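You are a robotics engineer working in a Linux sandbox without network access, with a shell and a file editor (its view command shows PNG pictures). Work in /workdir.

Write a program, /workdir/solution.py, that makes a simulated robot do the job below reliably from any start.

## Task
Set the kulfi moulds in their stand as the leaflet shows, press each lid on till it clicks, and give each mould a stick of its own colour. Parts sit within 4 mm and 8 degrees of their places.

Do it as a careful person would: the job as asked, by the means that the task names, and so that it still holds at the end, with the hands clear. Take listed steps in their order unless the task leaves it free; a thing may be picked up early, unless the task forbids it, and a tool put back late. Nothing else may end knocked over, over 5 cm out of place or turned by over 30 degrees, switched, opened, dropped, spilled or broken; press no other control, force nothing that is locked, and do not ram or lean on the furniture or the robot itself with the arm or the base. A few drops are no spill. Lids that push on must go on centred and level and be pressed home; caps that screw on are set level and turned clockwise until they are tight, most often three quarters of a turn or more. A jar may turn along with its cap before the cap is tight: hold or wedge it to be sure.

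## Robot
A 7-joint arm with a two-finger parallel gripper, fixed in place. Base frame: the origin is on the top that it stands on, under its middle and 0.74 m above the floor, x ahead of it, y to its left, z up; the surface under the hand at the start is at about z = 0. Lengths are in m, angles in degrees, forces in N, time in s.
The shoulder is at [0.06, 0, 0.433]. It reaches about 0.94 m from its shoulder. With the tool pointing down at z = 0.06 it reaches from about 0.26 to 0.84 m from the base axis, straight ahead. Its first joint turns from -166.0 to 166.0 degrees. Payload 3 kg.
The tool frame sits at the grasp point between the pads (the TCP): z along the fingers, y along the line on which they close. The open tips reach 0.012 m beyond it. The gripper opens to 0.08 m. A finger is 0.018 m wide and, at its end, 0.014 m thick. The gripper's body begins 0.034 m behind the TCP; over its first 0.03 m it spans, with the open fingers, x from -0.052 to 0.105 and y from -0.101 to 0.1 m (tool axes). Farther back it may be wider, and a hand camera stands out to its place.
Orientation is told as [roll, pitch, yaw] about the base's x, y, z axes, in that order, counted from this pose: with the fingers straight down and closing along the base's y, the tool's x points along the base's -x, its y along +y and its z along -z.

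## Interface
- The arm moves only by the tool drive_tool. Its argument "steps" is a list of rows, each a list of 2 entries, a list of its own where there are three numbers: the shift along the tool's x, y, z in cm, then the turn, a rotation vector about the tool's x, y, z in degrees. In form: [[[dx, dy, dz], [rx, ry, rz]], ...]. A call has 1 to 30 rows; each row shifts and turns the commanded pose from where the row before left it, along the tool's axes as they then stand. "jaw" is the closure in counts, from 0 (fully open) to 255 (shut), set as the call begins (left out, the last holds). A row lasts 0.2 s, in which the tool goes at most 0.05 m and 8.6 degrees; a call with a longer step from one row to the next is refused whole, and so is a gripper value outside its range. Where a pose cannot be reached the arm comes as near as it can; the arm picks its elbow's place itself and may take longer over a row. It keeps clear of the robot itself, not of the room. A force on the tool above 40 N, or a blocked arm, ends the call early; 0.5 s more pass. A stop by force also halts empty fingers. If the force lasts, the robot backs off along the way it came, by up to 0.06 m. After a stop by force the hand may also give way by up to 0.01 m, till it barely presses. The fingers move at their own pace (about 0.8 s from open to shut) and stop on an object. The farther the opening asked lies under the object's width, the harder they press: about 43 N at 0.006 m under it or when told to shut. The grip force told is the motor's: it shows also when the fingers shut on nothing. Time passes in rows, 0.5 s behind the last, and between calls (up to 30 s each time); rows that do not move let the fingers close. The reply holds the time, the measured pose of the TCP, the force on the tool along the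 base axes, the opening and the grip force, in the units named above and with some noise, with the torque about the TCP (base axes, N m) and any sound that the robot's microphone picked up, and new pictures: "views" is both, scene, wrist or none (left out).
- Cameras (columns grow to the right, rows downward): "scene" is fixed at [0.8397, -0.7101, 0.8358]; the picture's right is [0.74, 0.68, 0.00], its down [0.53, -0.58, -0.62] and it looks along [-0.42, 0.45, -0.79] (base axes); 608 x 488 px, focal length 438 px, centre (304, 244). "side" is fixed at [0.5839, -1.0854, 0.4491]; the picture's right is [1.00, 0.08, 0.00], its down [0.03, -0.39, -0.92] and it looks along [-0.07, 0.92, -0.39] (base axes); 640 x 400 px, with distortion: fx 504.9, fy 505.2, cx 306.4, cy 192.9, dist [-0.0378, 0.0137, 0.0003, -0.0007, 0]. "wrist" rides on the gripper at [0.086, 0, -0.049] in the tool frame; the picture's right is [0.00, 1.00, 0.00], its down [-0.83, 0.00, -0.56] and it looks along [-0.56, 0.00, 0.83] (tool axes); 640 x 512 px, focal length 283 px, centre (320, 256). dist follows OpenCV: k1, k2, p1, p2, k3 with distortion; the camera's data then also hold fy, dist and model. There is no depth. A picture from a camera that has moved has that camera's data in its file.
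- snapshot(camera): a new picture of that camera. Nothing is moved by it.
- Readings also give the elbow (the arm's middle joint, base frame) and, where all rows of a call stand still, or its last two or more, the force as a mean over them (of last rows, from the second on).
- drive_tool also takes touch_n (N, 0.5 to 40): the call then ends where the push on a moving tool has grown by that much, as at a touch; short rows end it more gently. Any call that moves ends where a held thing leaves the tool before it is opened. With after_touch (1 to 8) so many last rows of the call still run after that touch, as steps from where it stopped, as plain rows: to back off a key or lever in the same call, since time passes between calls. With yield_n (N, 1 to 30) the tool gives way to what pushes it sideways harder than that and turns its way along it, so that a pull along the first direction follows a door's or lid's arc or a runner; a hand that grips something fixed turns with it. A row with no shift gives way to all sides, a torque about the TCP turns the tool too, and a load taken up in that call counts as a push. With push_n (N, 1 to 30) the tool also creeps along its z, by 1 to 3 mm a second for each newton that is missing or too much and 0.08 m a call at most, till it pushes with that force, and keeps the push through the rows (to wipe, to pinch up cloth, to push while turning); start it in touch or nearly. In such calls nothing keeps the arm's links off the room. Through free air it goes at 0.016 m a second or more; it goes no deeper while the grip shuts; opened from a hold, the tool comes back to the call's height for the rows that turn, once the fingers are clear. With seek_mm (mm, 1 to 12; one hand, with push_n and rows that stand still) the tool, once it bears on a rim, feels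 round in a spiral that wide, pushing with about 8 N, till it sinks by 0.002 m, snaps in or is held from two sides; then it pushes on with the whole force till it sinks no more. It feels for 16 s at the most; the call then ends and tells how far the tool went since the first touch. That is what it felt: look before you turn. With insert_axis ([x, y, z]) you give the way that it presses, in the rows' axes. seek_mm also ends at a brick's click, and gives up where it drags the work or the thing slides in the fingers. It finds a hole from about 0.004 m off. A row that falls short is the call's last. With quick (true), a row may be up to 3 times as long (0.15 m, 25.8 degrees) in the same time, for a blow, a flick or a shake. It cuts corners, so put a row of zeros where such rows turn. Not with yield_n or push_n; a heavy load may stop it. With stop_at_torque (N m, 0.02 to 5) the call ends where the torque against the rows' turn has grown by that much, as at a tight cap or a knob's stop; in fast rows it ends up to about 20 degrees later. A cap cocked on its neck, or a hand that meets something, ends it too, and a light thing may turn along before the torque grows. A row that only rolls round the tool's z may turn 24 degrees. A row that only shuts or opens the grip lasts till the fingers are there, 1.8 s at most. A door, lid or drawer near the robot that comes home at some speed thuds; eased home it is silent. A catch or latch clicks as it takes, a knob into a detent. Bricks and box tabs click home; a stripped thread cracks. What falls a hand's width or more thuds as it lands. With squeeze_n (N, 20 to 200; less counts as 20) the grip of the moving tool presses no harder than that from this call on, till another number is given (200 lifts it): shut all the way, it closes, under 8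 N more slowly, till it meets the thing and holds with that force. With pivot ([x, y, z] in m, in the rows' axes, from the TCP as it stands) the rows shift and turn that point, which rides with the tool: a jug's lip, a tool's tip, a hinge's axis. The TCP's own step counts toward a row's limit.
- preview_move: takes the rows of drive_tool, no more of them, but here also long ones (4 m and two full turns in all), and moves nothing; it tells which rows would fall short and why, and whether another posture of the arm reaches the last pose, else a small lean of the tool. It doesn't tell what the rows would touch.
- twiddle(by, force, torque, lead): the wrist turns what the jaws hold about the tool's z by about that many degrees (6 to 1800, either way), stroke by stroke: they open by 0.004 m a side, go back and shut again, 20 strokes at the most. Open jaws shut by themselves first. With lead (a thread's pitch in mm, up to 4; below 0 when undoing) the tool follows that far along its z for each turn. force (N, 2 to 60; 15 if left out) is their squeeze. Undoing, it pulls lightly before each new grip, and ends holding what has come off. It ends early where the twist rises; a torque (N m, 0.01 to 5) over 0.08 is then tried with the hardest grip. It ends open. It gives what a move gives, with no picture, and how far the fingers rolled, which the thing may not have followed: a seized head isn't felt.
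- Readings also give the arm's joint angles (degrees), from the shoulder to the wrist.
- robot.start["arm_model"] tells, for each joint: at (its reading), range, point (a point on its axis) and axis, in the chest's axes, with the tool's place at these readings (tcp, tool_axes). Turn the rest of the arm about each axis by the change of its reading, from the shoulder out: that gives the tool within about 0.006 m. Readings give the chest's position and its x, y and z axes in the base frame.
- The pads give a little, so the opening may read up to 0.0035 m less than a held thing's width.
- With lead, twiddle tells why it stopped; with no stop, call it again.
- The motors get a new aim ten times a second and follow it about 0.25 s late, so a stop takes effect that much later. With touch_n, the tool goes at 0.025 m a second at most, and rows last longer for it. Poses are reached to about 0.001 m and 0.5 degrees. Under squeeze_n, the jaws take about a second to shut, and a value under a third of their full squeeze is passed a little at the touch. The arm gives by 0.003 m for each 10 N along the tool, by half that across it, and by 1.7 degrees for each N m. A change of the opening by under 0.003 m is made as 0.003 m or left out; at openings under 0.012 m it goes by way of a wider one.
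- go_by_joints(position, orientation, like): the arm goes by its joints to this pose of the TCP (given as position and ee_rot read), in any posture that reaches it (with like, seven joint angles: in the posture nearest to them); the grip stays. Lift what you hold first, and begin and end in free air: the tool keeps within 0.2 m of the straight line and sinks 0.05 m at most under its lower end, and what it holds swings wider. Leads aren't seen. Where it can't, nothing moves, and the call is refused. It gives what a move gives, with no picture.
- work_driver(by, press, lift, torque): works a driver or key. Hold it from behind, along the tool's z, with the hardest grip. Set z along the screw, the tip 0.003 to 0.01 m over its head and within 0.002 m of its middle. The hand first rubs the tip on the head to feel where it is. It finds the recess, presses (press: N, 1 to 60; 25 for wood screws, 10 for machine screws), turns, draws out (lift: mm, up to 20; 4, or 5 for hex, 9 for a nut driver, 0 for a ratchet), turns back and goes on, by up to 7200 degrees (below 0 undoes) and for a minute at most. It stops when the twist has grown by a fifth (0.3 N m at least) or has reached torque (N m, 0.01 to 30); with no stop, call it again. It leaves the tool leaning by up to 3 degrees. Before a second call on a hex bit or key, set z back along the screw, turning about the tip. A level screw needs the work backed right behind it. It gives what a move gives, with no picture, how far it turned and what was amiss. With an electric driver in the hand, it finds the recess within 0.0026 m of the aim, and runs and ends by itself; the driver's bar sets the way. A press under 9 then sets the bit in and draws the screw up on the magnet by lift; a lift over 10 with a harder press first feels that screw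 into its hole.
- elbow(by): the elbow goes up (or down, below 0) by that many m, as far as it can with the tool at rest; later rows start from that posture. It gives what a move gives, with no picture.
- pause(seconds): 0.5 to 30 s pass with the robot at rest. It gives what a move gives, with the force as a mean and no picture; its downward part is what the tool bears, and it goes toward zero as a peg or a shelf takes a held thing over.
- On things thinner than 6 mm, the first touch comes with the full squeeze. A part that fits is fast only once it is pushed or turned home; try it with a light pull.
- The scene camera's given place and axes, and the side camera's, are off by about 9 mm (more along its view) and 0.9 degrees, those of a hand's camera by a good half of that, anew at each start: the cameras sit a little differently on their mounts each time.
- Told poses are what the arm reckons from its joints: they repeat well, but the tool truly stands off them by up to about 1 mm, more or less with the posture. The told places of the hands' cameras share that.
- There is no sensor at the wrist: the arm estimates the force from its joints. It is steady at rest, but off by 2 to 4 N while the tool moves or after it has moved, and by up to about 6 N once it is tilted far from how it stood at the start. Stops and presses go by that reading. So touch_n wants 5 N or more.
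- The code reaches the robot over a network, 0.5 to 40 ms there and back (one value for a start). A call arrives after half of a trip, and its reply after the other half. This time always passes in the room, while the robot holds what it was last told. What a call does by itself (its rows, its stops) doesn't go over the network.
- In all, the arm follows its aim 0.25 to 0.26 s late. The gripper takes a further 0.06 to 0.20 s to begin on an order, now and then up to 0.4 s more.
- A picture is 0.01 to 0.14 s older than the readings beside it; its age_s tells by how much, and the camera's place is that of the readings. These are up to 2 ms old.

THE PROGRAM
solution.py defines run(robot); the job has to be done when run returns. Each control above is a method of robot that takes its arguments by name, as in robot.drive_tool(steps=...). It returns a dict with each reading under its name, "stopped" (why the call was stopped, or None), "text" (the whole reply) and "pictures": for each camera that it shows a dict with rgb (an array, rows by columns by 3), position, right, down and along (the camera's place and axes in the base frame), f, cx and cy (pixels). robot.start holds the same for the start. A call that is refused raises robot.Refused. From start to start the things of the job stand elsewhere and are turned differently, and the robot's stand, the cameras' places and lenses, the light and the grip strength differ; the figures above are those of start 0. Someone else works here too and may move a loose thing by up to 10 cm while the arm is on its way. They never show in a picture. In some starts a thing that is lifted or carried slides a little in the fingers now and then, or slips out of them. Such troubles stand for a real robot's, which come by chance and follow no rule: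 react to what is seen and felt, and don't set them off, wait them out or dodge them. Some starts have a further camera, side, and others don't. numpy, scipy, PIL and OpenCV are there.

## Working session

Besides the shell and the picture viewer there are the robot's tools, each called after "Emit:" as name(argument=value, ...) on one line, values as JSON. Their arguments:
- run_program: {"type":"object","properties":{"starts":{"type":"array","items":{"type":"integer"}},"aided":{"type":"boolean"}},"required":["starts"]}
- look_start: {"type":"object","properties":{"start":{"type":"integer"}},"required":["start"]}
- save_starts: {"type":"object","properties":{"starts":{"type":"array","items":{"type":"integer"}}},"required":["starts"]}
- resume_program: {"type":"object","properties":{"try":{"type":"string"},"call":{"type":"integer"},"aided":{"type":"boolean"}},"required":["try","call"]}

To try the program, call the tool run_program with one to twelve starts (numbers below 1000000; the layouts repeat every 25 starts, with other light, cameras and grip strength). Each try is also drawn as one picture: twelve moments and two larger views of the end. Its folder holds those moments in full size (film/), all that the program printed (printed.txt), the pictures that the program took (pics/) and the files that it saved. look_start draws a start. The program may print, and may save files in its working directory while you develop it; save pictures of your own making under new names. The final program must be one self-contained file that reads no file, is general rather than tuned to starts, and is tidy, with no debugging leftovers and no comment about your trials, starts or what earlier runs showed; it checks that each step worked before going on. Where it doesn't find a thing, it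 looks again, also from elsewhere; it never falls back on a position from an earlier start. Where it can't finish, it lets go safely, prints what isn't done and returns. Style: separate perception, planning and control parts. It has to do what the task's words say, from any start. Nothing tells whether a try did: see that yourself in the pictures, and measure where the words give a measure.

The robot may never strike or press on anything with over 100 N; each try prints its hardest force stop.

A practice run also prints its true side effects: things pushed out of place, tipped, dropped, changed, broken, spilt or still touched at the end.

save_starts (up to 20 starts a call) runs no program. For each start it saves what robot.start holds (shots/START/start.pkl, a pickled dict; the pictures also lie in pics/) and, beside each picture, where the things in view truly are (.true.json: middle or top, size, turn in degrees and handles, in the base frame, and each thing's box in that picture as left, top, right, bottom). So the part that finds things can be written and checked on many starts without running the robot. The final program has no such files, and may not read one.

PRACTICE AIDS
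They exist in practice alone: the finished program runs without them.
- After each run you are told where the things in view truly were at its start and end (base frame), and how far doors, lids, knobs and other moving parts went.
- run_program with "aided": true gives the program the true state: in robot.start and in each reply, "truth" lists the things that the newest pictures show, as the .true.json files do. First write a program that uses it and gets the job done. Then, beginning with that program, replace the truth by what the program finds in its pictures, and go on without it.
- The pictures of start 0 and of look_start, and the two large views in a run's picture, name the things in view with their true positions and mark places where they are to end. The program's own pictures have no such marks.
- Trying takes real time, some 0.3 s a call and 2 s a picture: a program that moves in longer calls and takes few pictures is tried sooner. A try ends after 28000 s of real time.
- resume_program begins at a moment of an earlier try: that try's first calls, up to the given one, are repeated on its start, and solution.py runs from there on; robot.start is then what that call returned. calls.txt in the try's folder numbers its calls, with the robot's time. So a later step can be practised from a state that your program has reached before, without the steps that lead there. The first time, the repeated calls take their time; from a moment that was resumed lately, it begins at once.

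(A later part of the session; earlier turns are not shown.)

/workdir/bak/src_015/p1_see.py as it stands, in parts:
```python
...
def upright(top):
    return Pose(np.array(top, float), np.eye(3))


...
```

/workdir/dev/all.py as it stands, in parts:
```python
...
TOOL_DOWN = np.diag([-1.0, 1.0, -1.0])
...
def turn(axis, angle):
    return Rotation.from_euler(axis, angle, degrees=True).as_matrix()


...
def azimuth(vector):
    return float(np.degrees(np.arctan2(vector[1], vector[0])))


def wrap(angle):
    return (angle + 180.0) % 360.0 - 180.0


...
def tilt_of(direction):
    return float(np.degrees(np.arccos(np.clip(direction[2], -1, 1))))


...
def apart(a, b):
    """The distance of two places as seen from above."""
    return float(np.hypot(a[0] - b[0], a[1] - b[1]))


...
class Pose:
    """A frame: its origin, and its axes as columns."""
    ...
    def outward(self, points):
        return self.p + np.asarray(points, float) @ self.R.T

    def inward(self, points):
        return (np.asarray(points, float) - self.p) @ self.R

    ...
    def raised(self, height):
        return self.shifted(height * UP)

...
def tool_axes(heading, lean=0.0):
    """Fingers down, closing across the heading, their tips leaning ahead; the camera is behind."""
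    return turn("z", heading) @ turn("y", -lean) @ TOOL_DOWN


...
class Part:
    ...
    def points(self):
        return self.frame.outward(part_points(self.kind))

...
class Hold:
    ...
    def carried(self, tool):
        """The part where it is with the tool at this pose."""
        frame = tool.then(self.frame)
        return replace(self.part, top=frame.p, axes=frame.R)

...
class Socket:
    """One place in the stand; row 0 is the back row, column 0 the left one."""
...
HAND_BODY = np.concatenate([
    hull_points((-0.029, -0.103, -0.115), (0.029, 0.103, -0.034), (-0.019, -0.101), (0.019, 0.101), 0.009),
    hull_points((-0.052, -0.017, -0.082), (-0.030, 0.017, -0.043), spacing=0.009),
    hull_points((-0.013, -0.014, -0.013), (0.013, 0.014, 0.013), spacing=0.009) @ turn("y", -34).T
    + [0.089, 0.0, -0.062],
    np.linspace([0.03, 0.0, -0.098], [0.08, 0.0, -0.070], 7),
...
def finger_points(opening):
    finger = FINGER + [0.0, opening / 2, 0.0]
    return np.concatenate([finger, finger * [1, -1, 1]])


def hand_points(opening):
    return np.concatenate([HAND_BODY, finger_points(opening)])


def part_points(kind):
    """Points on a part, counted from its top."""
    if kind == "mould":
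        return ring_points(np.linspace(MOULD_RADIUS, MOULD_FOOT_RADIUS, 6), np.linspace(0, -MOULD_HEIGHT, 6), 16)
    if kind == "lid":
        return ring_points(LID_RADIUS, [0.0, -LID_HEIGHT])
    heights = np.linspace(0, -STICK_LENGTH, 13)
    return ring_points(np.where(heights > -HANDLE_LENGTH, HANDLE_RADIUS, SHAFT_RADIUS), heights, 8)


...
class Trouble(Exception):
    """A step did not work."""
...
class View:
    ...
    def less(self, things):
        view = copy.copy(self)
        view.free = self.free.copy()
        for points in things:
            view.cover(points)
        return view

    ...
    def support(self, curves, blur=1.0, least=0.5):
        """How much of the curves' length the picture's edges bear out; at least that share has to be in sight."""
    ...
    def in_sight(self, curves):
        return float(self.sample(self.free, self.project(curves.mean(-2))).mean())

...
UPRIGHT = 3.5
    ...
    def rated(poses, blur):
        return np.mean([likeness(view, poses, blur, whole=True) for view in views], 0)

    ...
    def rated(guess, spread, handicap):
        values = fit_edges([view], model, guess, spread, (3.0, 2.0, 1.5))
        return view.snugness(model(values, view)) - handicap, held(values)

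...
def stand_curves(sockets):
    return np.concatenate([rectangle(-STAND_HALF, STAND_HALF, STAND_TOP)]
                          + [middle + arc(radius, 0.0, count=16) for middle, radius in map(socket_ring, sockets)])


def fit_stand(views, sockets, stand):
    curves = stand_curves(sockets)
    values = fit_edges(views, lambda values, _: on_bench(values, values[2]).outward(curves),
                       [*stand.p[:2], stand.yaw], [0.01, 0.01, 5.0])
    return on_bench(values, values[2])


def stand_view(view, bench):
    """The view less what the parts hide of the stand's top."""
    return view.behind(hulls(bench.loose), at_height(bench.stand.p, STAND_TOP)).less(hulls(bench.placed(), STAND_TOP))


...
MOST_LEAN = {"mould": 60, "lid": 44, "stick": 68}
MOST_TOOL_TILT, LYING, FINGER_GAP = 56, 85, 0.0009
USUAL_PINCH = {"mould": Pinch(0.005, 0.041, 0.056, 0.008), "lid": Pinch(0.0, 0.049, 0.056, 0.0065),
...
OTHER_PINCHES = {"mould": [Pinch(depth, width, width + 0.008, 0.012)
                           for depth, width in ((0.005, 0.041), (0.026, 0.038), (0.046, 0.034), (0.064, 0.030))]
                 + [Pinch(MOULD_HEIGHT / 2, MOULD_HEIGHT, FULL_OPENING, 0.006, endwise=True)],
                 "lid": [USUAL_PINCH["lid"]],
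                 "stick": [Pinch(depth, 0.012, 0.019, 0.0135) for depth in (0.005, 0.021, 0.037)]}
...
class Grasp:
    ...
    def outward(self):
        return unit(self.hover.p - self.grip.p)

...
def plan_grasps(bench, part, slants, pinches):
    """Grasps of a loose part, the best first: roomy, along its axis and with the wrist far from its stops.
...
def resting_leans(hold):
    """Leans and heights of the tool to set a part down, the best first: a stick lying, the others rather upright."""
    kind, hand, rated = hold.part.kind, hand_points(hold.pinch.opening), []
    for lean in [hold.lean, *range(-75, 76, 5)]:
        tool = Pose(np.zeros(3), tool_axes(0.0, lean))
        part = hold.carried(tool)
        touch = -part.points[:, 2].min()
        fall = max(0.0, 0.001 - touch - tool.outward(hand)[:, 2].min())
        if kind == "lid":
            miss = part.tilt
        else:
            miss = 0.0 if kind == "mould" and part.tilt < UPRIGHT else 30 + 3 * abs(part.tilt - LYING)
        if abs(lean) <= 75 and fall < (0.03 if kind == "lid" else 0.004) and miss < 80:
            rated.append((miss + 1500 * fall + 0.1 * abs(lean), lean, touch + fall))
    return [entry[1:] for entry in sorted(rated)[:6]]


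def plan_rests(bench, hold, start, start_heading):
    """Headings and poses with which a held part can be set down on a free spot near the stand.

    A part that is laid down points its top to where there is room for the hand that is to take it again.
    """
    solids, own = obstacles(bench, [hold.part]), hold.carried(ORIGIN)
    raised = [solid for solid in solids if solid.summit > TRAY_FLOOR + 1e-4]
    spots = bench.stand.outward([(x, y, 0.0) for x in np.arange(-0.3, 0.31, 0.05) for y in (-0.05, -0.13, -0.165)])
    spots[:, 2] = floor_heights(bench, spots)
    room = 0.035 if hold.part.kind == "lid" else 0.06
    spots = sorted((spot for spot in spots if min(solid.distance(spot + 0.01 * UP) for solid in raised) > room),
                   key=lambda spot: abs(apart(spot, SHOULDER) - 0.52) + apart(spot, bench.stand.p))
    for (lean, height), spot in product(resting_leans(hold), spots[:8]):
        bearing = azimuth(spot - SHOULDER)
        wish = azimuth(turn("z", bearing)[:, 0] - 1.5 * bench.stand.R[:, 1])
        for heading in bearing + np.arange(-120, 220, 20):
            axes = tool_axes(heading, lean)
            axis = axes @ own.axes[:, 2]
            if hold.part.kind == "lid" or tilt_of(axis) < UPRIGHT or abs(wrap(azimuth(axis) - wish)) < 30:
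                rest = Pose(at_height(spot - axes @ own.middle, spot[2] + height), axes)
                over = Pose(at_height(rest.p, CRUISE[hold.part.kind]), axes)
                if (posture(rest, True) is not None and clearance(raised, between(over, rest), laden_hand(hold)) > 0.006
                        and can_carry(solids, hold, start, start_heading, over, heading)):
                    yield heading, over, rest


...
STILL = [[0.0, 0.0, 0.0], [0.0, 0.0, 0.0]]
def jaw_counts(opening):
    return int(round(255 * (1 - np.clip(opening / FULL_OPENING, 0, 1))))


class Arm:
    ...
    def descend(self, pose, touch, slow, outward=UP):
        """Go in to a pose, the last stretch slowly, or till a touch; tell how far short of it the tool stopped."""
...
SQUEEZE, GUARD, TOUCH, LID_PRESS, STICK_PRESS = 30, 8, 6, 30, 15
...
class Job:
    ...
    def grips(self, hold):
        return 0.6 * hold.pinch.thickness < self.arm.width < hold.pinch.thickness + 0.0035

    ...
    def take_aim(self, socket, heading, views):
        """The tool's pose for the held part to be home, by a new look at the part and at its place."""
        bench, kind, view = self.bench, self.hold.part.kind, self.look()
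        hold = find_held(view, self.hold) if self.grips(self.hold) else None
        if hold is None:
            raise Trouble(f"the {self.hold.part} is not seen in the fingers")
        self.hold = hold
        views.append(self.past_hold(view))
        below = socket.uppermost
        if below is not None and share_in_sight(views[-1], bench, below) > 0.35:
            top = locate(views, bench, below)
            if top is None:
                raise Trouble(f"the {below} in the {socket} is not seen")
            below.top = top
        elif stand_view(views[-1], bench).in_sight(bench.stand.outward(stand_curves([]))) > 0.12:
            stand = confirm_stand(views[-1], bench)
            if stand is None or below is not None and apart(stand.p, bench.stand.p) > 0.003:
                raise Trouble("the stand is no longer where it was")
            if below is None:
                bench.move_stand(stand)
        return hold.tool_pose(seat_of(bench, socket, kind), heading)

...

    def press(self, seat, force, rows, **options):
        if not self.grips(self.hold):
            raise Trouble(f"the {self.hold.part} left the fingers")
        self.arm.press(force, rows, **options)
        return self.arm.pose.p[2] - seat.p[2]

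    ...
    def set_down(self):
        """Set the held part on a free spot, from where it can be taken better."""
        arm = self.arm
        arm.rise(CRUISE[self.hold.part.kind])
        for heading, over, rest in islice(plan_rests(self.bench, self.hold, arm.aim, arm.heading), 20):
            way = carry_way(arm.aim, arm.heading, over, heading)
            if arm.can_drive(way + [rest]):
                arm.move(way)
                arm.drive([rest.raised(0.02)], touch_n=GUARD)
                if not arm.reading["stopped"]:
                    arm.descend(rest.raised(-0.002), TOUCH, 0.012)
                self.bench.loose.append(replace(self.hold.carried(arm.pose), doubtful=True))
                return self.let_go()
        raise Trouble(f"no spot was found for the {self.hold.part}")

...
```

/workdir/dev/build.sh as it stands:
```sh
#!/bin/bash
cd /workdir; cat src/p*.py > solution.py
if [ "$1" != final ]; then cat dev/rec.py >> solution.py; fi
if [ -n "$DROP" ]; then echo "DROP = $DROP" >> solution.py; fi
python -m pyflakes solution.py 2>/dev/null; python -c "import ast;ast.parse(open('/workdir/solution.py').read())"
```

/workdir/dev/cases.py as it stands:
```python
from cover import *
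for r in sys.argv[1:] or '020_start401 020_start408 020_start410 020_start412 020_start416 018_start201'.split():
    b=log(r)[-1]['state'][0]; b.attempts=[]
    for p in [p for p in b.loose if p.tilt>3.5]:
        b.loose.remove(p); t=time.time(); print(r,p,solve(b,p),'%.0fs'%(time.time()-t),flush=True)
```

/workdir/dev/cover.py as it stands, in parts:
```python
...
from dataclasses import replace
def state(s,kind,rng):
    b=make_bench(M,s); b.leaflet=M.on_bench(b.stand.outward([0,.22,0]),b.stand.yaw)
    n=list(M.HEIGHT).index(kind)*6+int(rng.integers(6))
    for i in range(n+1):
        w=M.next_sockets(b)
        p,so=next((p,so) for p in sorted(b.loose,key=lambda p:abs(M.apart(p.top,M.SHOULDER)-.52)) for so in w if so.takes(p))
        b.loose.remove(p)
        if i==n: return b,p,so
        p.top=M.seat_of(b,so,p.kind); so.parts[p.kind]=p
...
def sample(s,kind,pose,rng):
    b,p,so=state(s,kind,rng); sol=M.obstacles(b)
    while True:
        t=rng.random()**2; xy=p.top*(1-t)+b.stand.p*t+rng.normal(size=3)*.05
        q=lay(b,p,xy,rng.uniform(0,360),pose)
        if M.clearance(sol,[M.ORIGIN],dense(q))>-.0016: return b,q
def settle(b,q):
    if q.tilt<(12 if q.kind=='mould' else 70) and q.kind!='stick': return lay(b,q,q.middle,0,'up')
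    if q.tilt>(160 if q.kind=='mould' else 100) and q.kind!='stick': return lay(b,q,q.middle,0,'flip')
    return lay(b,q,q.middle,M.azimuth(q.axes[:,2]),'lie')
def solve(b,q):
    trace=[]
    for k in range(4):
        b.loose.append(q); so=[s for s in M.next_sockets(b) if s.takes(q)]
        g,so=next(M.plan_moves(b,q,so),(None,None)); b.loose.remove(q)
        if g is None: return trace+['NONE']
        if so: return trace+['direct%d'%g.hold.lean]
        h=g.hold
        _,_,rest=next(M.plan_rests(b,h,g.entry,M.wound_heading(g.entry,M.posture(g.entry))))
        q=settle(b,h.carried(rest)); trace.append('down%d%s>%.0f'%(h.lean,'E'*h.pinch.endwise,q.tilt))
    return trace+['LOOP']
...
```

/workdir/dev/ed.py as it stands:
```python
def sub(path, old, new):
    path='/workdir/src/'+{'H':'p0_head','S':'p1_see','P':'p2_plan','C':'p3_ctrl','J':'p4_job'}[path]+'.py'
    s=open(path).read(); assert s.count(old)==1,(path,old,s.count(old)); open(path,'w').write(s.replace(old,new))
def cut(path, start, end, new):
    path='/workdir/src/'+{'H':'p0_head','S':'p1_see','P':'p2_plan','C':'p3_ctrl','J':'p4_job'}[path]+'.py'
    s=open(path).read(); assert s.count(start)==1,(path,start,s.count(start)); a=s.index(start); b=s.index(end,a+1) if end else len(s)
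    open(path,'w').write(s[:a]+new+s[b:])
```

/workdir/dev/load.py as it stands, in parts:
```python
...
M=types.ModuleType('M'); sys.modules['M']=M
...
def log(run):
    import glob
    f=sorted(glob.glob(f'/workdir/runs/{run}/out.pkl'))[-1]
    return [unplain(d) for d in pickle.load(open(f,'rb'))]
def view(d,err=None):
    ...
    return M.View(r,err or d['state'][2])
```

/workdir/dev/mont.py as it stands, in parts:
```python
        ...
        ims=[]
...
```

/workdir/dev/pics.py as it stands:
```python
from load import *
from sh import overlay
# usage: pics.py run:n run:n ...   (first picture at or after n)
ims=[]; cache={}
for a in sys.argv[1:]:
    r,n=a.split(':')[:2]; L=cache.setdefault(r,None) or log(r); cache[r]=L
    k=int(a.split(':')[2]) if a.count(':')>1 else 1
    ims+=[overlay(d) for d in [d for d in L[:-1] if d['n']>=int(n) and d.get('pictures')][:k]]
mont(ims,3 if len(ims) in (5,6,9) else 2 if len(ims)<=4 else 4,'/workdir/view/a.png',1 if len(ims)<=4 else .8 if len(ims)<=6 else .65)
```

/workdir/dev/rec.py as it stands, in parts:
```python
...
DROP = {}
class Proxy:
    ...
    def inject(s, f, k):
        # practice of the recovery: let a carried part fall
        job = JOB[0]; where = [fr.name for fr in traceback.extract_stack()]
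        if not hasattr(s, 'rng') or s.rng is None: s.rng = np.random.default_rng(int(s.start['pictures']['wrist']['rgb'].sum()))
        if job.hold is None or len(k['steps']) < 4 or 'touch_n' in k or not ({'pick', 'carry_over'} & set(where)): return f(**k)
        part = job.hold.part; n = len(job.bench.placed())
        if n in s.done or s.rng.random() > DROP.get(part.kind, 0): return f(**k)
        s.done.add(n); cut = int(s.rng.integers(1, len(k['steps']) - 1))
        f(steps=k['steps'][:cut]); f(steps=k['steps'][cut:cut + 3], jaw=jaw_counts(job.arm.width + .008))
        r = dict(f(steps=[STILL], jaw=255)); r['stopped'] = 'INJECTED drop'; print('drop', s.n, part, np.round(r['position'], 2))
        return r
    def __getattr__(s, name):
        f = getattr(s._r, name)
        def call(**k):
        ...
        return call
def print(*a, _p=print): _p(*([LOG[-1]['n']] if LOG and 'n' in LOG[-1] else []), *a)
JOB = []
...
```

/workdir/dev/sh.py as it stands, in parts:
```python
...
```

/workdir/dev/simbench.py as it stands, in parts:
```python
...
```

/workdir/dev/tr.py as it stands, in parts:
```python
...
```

View /workdir/view/a.png

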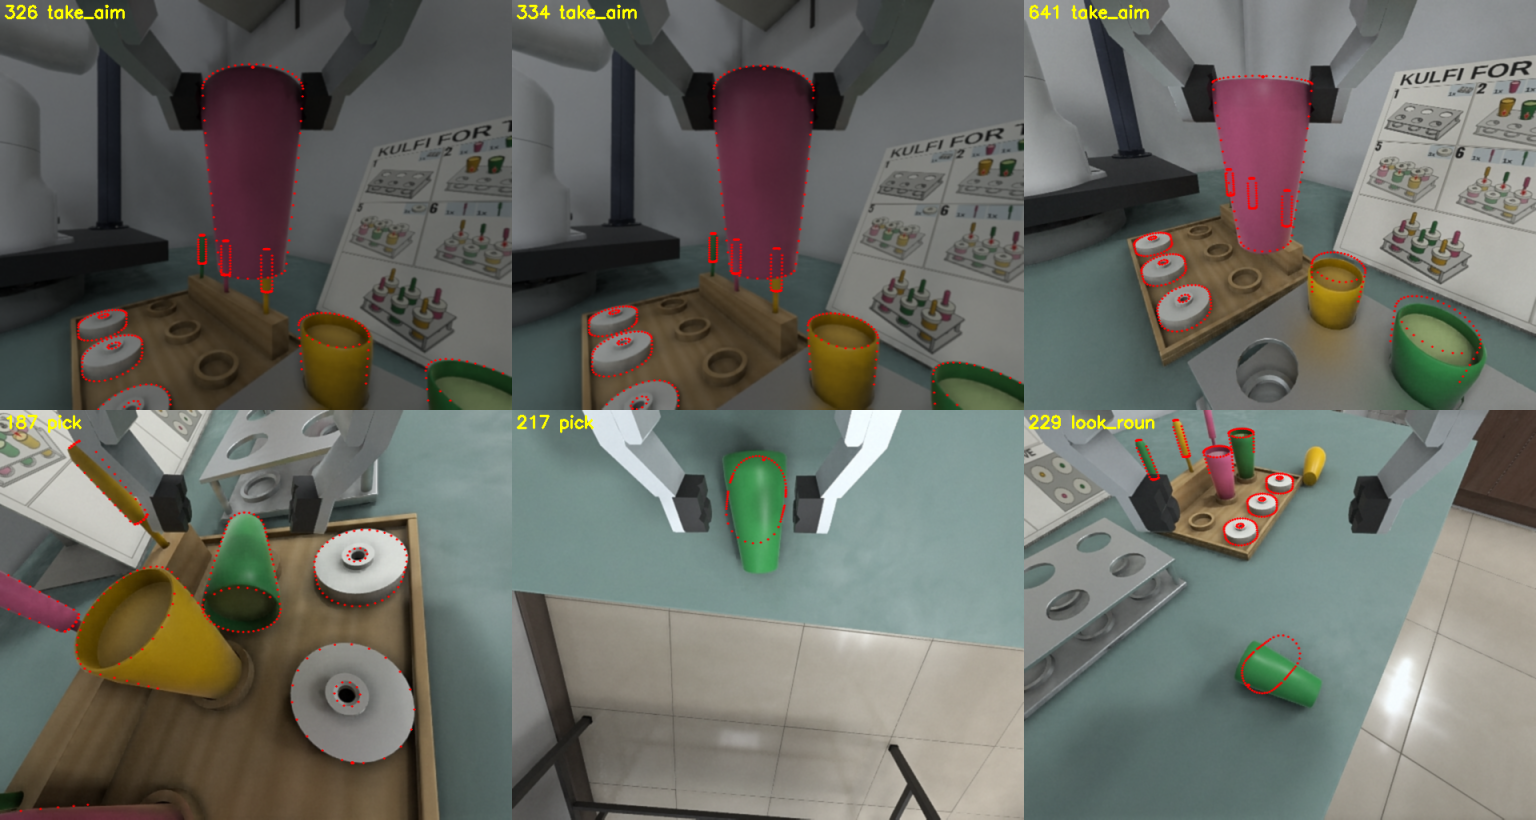

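```bash
cd /workdir/dev; python - <<'E'
from load import *
rows=[]
for r in '020_start401 020_start403 020_start408 020_start412 020_start416 019_start322 019_start307 018_start209'.split():
    L=log(r)
    for i,d in enumerate(L[:-1]):
        if d.get('pictures') and 'take_aim' in d['where'] and d['state'][1].part.kind=='mould':
            b,h,_=d['state']; h=L[i+1]['state'][1] or h; v=view(d); v=v.less([h.carried(v.tool).points]); sv=M.stand_view(v,b)
            empty=[M.Socket(s.row,s.column) for s in b.sockets]
            st=M.fit_stand([sv],empty,b.stand); sh=sv.in_sight(b.stand.outward(M.stand_curves([])))
            rows.append((sh,sv.in_sight(b.stand.outward(M.stand_curves(empty))),sv.support(st.outward(M.stand_curves(empty)),1.5,.15),1e3*M.apart(st.p,b.stand.p),r[-3:],d['n'],round(h.lean)))
for r in sorted(rows):
    if r[0]<.3 or r[2]<.65 or r[3]>1.5: print('%.2f %.2f sup %.2f d %.1f'%r[:4],*r[4:])
print(len(rows))
L=log('020_start401')
for d in L[376:645]:
    if d.get('pictures'): print(d['n'],d['where'][-5][:8],d['where'][-4][:8],np.round(d['position'],2),[(p.kind[0],np.round(p.middle,2),round(p.tilt)) for p in d['state'][0].loose if p.doubtful]) if d['where'][-3]!='look_round' or d['n']%3==0 else 0
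E
```

```text
0.15 0.07 sup 0.08 d 0.8 403 326 56
0.17 0.07 sup 0.10 d 1.3 403 334 56
0.22 0.22 sup 0.81 d 0.8 401 241 16
0.23 0.32 sup 0.66 d 0.9 408 651 37
0.34 0.32 sup 0.21 d 2.1 408 641 36
0.38 0.44 sup 0.65 d 0.7 412 168 36
0.44 0.40 sup 0.59 d 1.8 412 166 36
0.56 0.40 sup 0.94 d 1.8 307 143 -12
93
383 reorient inspect_ [0.51 0.23 0.27] []
387 reorient search_l [0.49 0.26 0.23] []
399 search_l examine [0.64 0.13 0.19] [('l', array([0.63, 0.11, 0.05]), 129)]
411 reorient search_l [0.44 0.29 0.23] []
423 reorient search_l [0.57 0.16 0.23] []
435 reorient search_l [0.61 0.44 0.23] []
447 reorient search_l [0.32 0.42 0.23] []
459 reorient search_l [0.31 0.18 0.23] []
471 search_l examine [0.41 0.19 0.15] [('l', array([0.4 , 0.18, 0.  ]), 64)]
483 reorient search_l [0.73 0.31 0.23] []
495 reorient search_l [0.41 0.01 0.23] []
507 search_l examine [ 0.55 -0.    0.19] [('l', array([ 0.54, -0.01,  0.05]), 121)]
519 reorient search_l [0.48 0.58 0.23] []
531 reorient search_l [0.14 0.32 0.23] []
543 reorient search_l [0.67 0.59 0.21] []
555 reorient search_l [0.8  0.47 0.21] []
567 reorient search_l [ 0.3  -0.15  0.23] []
579 reorient search_l [0.54 0.71 0.21] []
593 reorient inspect_ [0.51 0.23 0.27] []
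597 reorient search_l [0.49 0.26 0.24] []
609 reorient search_l [0.44 0.29 0.23] []
621 search_l examine [0.42 0.31 0.18] [('l', array([0.5 , 0.28, 0.07]), 114)]
635 work step [0.51 0.29 0.16] []
637 work step [0.51 0.29 0.12] []
```

```bash
cd /workdir/dev; python pics.py 020_start401:386:3 020_start401:596:3; python tr.py 020_start401 584 590 | cut -c1-200
```

```text
584 search_lacking/look_round/fly_to/rise 4  [0.6425, 0.625, 0.32] [0.0, -30.0, 91.8] F[0.7, 1.3, -1.9] w0.0799 
585 reorient/search_lacking/look_round/fly_to 0  [0.5589, 0.6612, 0.3197] [-0.2, -30.3, 41.8] F[-1.1, 1.1, -0.4] w0.0799 
586 search_lacking/look_round/fly_to 4  [0.559, 0.661, 0.2047] [-0.2, -30.3, 41.8] F[0.8, 0.0, -0.5] w0.0799 
587 reorient/search_lacking/look_round/look 1 {'views': 'wrist'} [0.5587, 0.6608, 0.2042] [-0.2, -30.2, 41.8] F[1.0, 0.1, -1.2] w0.0799 ['mean force: [1.13, 0.03, -1.19]']
588 search_lacking/look_round/fly_to/rise 4  [0.5591, 0.6608, 0.32] [-0.2, -30.1, 41.8] F[0.2, 0.7, -0.8] w0.0799 
590 _run_code/<module>/reorient/set_jaws 1 {'jaw': 0} [0.5588, 0.6612, 0.3202] [-0.2, -30.2, 41.8] F[0.3, 1.0, -0.6] w0.0799 ['mean force: [0.15, 0.84, -0.56]']
```

View /workdir/view/a.png

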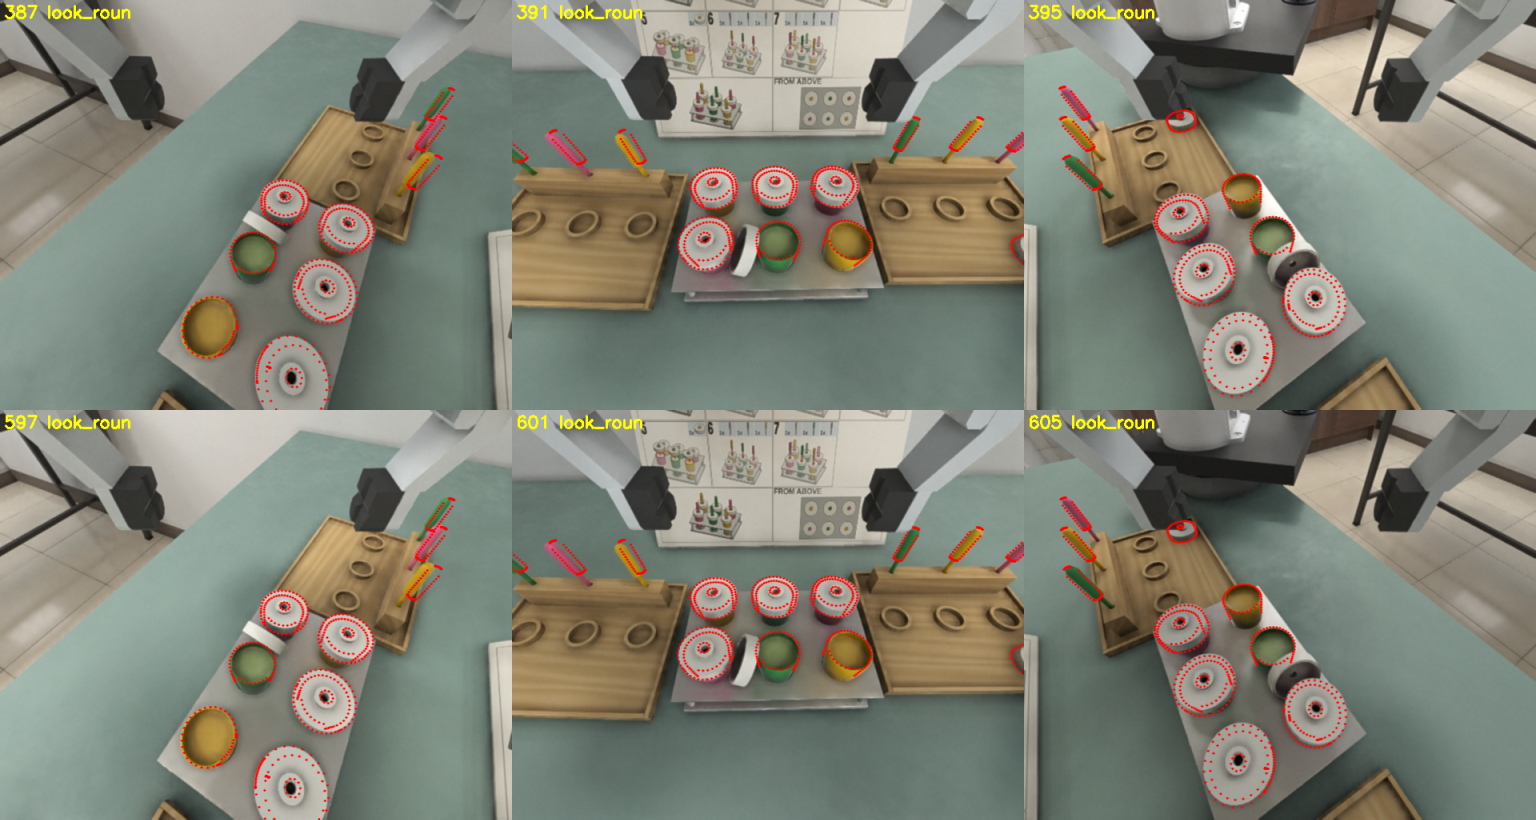

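```bash
cd /workdir/dev; python - <<'E'
from ed import *
sub('J','stand_curves([]))) > 0.12:','stand_curves([]))) > 0.2:')
sub('J','''                    arm.descend(rest.raised(-0.002), TOUCH, 0.012)
''','''                    arm.descend(rest.raised(-0.002), TOUCH, 0.012)
                self.check_grip()
''')
sub('J','''    def press(self, seat, force, rows, **options):
        if not self.grips(self.hold):
            raise Trouble(f"the {self.hold.part} left the fingers")
''','''    def check_grip(self):
        if not self.grips(self.hold):
            raise Trouble(f"the {self.hold.part} left the fingers")

    def press(self, seat, force, rows, **options):
        self.check_grip()
''')
sub('P','and miss < 80:','and miss < 68:')
s=open('rec.py').read()
s=s.replace("""        f(steps=k['steps'][:cut]); f(""","""        f(steps=k['steps'][:cut])
        if part.kind == 'lid' and s.rng.random() < DROP.get('flip', 0) and 'carry_over' in where and abs(job.hold.lean) < 10:
            f(steps=[[[0, 0, -3], [0, 0, 0]]] + [[[0, 0, 0], [0, -8, 0]]] * 10); f(steps=[STILL], jaw=jaw_counts(.06)); f(steps=[[[0, 0, 0], [0, 8, 0]]] * 10)
            r = dict(f(steps=[STILL], jaw=255)); r['stopped'] = 'INJECTED flip'; return r
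        f(""")
s=s.replace("r['stopped'] = 'INJECTED drop'; print('drop', s.n, part, np.round(r['position'], 2))","r['stopped'] = 'INJECTED drop'")
s=s.replace("def print(*a, _p=print): _p(","SAID = ['']\ndef print(*a, _p=print):\n    if 'INJECTED' in str(a) or a == SAID[0]: return\n    SAID[0] = a; _p(")
open('rec.py','w').write(s)
E
python cover.py lid flip 8; python - <<'E'
from load import *
print(M.tool_axes(0,-40)[:,0], M.TOOL_DOWN@M.turn('y',-40)[:,0])
E
```

```text
0 ['NONE'] r0.23 dir22 tray [-0.032 -0.046] 38 stand [-0.28  0.01] 3s
1 ['NONE'] r0.71 dir-34 tray [ 0.041 -0.049] 139 stand [-0.21 -0.02] 3s
2 ['NONE'] r0.33 dir36 tray [-0.058 -0.045] -171 stand [ 0.19 -0.07] 4s
3 ['NONE'] r0.75 dir-10 tray [-0.018 -0.061] -4 stand [ 0.27 -0.08] 2s
4 ['NONE'] r0.60 dir-7 tray [-0.123 -0.142] 18 stand [ 0.11 -0.14] 3s
5 ['NONE'] r0.23 dir-38 tray [-0.049 -0.151] 127 stand [ 0.24 -0.17] 3s
6 ['NONE'] r0.61 dir-42 tray [ 0.121 -0.157] 133 stand [-0.13 -0.1 ] 3s
7 ['NONE'] r0.21 dir9 tray [-0.051 -0.035] 47 stand [-0.31  0.08] 3s
lid flip {(1, 'NONE'): 8} time mean 3.0 max 3.9
[-0.766   0.      0.6428] [-0.766   0.     -0.6428]
```

```bash
cd /workdir/dev; python - <<'E'
from ed import *
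sub('P','fall < (0.03 if kind == "lid" else 0.004)','fall < (0.05 if kind == "lid" else 0.004)')
sub('P','miss + 1500 * fall + 0.1','miss + 700 * fall + 0.1')
s=open('cover.py').read()
s=s.replace("q=settle(b,h.carried(rest)); trace.append(","c=h.carried(rest); trace.append('') if 0 else 0; q=settle(b,c); VERB and print(round(c.tilt),c.points[:,2].min().round(3),b.stand.inward(c.middle).round(2)); trace.append(").replace("def state(","VERB=os.environ.get('V')\ndef state(")
open('cover.py','w').write(s)
E
V=1 python cover.py lid flip 8; sed -i 's/\[0, -8, 0\]\]\] \* 10); f(steps=\[STILL\], jaw=jaw_counts(.06)); f(steps=\[\[\[0, 0, 0\], \[0, 8, 0\]\]\] \* 10)/[0, 8, 0]]] * 10); f(steps=[STILL], jaw=jaw_counts(.06)); f(steps=[[[0, 0, 0], [0, -8, 0]]] * 10)/' rec.py; grep -n "\* 10" rec.py
```

```text
67 0.049 [-0.   -0.13  0.07]
66 0.038 [-0.05 -0.13  0.06]
2 ['NONE'] r0.33 dir36 tray [-0.058 -0.045] -171 stand [ 0.19 -0.07] 4s
66 0.038 [ 0.05 -0.13  0.06]
67 0.049 [ 0.05 -0.13  0.07]
67 0.048 [-0.05 -0.13  0.07]
67 0.048 [-0.05 -0.13  0.07]
67 0.048 [ 0.   -0.13  0.07]
lid flip {(2, 'dire'): 7, (1, 'NONE'): 1} time mean 1.4 max 3.8
20:            f(steps=[[[0, 0, -3], [0, 0, 0]]] + [[[0, 0, 0], [0, 8, 0]]] * 10); f(steps=[STILL], jaw=jaw_counts(.06)); f(steps=[[[0, 0, 0], [0, -8, 0]]] * 10)
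```

```bash
cd /workdir/dev; python - <<'E'
from ed import *
cut('P','        if kind == "lid":\n            miss = part.tilt','            rated.append((miss','''        miss = part.tilt if part.tilt < RIGHTS_ITSELF[kind] else 60 + 3 * abs(part.tilt - LYING)
        if abs(lean) <= 75 and fall < 0.006 and miss < 85:
''')
sub('P','miss + 700 * fall + 0.1','miss + 1500 * fall + 0.1')
sub('P','MOST_TOOL_TILT, LYING,','RIGHTS_ITSELF = {"mould": UPRIGHT, "lid": 55, "stick": 0}\nMOST_TOOL_TILT, LYING,')
sub('P','''            if hold.part.kind == "lid" or tilt_of(axis) < UPRIGHT or abs(wrap(azimuth(axis) - wish)) < 30:''','''            if tilt_of(axis) < RIGHTS_ITSELF[hold.part.kind] or abs(wrap(azimuth(axis) - wish)) < 30:''')
sub('P','the best first: a stick lying, the others rather upright.','the best first: upright if it stands, else on its side.')
E
V=1 python cover.py lid flip 10; python cases.py; cd ..; DROP='{"mould":.2,"lid":.45,"stick":.25,"flip":.8}' dev/build.sh; grep -n "def inject" -A14 dev/rec.py | head -30
```

```text
0 ['NONE'] r0.23 dir22 tray [-0.032 -0.046] 38 stand [-0.28  0.01] 4s
1 ['NONE'] r0.71 dir-34 tray [ 0.041 -0.049] 139 stand [-0.21 -0.02] 3s
2 ['NONE'] r0.33 dir36 tray [-0.058 -0.045] -171 stand [ 0.19 -0.07] 4s
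3 ['NONE'] r0.75 dir-10 tray [-0.018 -0.061] -4 stand [ 0.27 -0.08] 4s
4 ['NONE'] r0.60 dir-7 tray [-0.123 -0.142] 18 stand [ 0.11 -0.14] 3s
5 ['NONE'] r0.23 dir-38 tray [-0.049 -0.151] 127 stand [ 0.24 -0.17] 4s
6 ['NONE'] r0.61 dir-42 tray [ 0.121 -0.157] 133 stand [-0.13 -0.1 ] 3s
7 ['NONE'] r0.21 dir9 tray [-0.051 -0.035] 47 stand [-0.31  0.08] 3s
8 ['NONE'] r0.79 dir-3 tray [ 0.016 -0.144] -11 stand [ 0.33 -0.12] 3s
9 ['NONE'] r0.58 dir-29 tray [-0.235  0.081] -1 stand [0.03 0.1 ] 5s
lid flip {(1, 'NONE'): 10} time mean 3.7 max 4.9
020_start401 pink stick ['NONE'] 14s
020_start408 yellow mould ['NONE'] 1s
020_start410 pink mould ['down0E>85', 'direct35'] 13s
020_start412 pink mould ['down-96>85', 'direct36'] 12s
020_start416 green mould ['down0E>85', 'direct36'] 8s
018_start201 green mould ['down53>85', 'direct36'] 3s
10:    def inject(s, f, k):
11-        # practice of the recovery: let a carried part fall
12-        job = JOB[0]; where = [fr.name for fr in traceback.extract_stack()]
13-        if not hasattr(s, 'rng') or s.rng is None: s.rng = np.random.default_rng(int(s.start['pictures']['wrist']['rgb'].sum()))
14-        if job.hold is None or len(k['steps']) < 4 or 'touch_n' in k or not ({'pick', 'carry_over'} & set(where)): return f(**k)
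15-        part = job.hold.part; n = len(job.bench.placed())
16-        if n in s.done or s.rng.random() > DROP.get(part.kind, 0): return f(**k)
17-        s.done.add(n); cut = int(s.rng.integers(1, len(k['steps']) - 1))
18-        f(steps=k['steps'][:cut])
19-        if part.kind == 'lid' and s.rng.random() < DROP.get('flip', 0) and 'carry_over' in where and abs(job.hold.lean) < 10:
20-            f(steps=[[[0, 0, -3], [0, 0, 0]]] + [[[0, 0, 0], [0, 8, 0]]] * 10); f(steps=[STILL], jaw=jaw_counts(.06)); f(steps=[[[0, 0, 0], [0, -8, 0]]] * 10)
21-            r = dict(f(steps=[STILL], jaw=255)); r['stopped'] = 'INJECTED flip'; return r
22-        f(steps=k['steps'][cut:cut + 3], jaw=jaw_counts(job.arm.width + .008))
23-        r = dict(f(steps=[STILL], jaw=255)); r['stopped'] = 'INJECTED drop'
24-        return r
```

```bash
cd /workdir/dev; python - <<'E'
from cover import *
b,q=sample(4,'lid','flip',np.random.default_rng(4)); b.loose.append(q)
for g in M.islice(M.plan_grasps(b,q,range(0,181,6),M.OTHER_PINCHES['lid']),3):
    h=g.hold; print(round(h.lean),h.top, M.resting_leans(h))
hand=M.hand_points(.056)
for lean in range(20,70,5):
    tool=M.Pose(np.zeros(3),M.tool_axes(0,lean)); p=h.carried(tool); touch=-p.points[:,2].min(); H=tool.outward(hand); k=H[:,2].argmin()
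    print(lean,round(p.tilt),touch.round(4),(0.001-touch-H[k,2]).round(4),hand[k])
E
```

```text
132 [-0.0134 -0.      0.0139] [(40, np.float64(0.026793029461544483))]
132 [-0.0112 -0.      0.0118] [(40, np.float64(0.026793029461544483))]
132 [-0.0112  0.      0.0118] [(40, np.float64(0.026793029461544483))]
20 112 0.0302 -0.0149 [0.009 0.028 0.012]
25 107 0.0296 -0.014 [0.009 0.028 0.012]
30 102 0.0288 -0.0129 [0.009 0.028 0.012]
35 97 0.0278 -0.0098 [ 0.0925 -0.014  -0.044 ]
40 92 0.0266 0.0002 [ 0.0925 -0.014  -0.044 ]
45 87 0.0258 0.0096 [ 0.0925 -0.014  -0.044 ]
50 82 0.0252 0.0184 [ 0.0925 -0.014  -0.044 ]
55 77 0.0244 0.0271 [ 0.0925 -0.014  -0.044 ]
60 72 0.0235 0.0375 [ 0.107  -0.014  -0.0655]
65 67 0.0223 0.048 [ 0.107  -0.014  -0.0655]
```

```bash
cd /workdir/dev; python - <<'E'
from ed import *
sub('P','''            if tilt_of(axis) < RIGHTS_ITSELF[hold.part.kind] or abs(wrap(azimuth(axis) - wish)) < 30:''','''            if hold.part.kind == "lid" or tilt_of(axis) < UPRIGHT or abs(wrap(azimuth(axis) - wish)) < 30:''')
sub('P','''    kind, hand, rated = hold.part.kind, hand_points(hold.pinch.opening), []
''','''    kind, fingers, rated = hold.part.kind, finger_points(hold.pinch.opening), []
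''')
sub('P','''        fall = max(0.0, 0.001 - touch - tool.outward(hand)[:, 2].min())
''','''        least = max(0.001 - tool.outward(fingers)[:, 2].min(), 0.005 - tool.outward(HAND_BODY)[:, 2].min())
        fall = max(0.0, least - touch)
''')
sub('P','A part that is laid down points its top','A mould or stick that is laid down points its top')
sub('P',' to where there is room for the hand that is to take it again.',' to where the hand has room to take it again.')
E
V=1 python cover.py lid flip 6; cd ..; DROP='{"mould":.2,"lid":.45,"stick":.25,"flip":.8}' dev/build.sh
```

```text
92 0.004 [-0.   -0.13  0.03]
50 0.001 [-0.   -0.13  0.02]
0 ['down132>90', 'down89>0', 'direct0'] r0.23 dir22 tray [-0.032 -0.046] 38 stand [-0.28  0.01] 3s
86 0.004 [-0.05 -0.13  0.03]
17 0.001 [-0.05 -0.13  0.01]
1 ['down126>90', 'down-72>0', 'direct0'] r0.71 dir-34 tray [ 0.041 -0.049] 139 stand [-0.21 -0.02] 2s
90 0.005 [-0.05 -0.13  0.03]
23 0.0 [-0.05 -0.13  0.02]
2 ['down-150>90', 'down-78>0', 'direct0'] r0.33 dir36 tray [-0.058 -0.045] -171 stand [ 0.19 -0.07] 3s
86 0.004 [ 0.05 -0.13  0.03]
44 0.002 [ 0.05 -0.13  0.02]
3 ['down126>90', 'down84>0', 'direct0'] r0.75 dir-10 tray [-0.018 -0.061] -4 stand [ 0.27 -0.08] 2s
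92 0.004 [ 0.05 -0.13  0.03]
44 0.002 [ 0.05 -0.13  0.02]
4 ['down132>90', 'down84>0', 'direct0'] r0.60 dir-7 tray [-0.123 -0.142] 18 stand [ 0.11 -0.14] 2s
92 0.004 [-0.05 -0.17  0.03]
17 0.001 [-0.05 -0.13  0.01]
5 ['down132>90', 'down-72>0', 'direct0'] r0.23 dir-38 tray [-0.049 -0.151] 127 stand [ 0.24 -0.17] 2s
lid flip {(3, 'dire'): 6} time mean 2.2 max 3.5
```

```bash
cd /workdir && ls && wc -l src/*.py solution.py && cat dev/build.sh
```

```text
bak
dev
pics
runs
shots
solution.py
src
start0
view
   325 src/p0_head.py
   698 src/p1_see.py
   452 src/p2_plan.py
   120 src/p3_ctrl.py
   429 src/p4_job.py
  2082 solution.py
  4106 total
#!/bin/bash
cd /workdir; cat src/p*.py > solution.py
if [ "$1" != final ]; then cat dev/rec.py >> solution.py; fi
if [ -n "$DROP" ]; then echo "DROP = $DROP" >> solution.py; fi
python -m pyflakes solution.py 2>/dev/null; python -c "import ast;ast.parse(open('/workdir/solution.py').read())"
```

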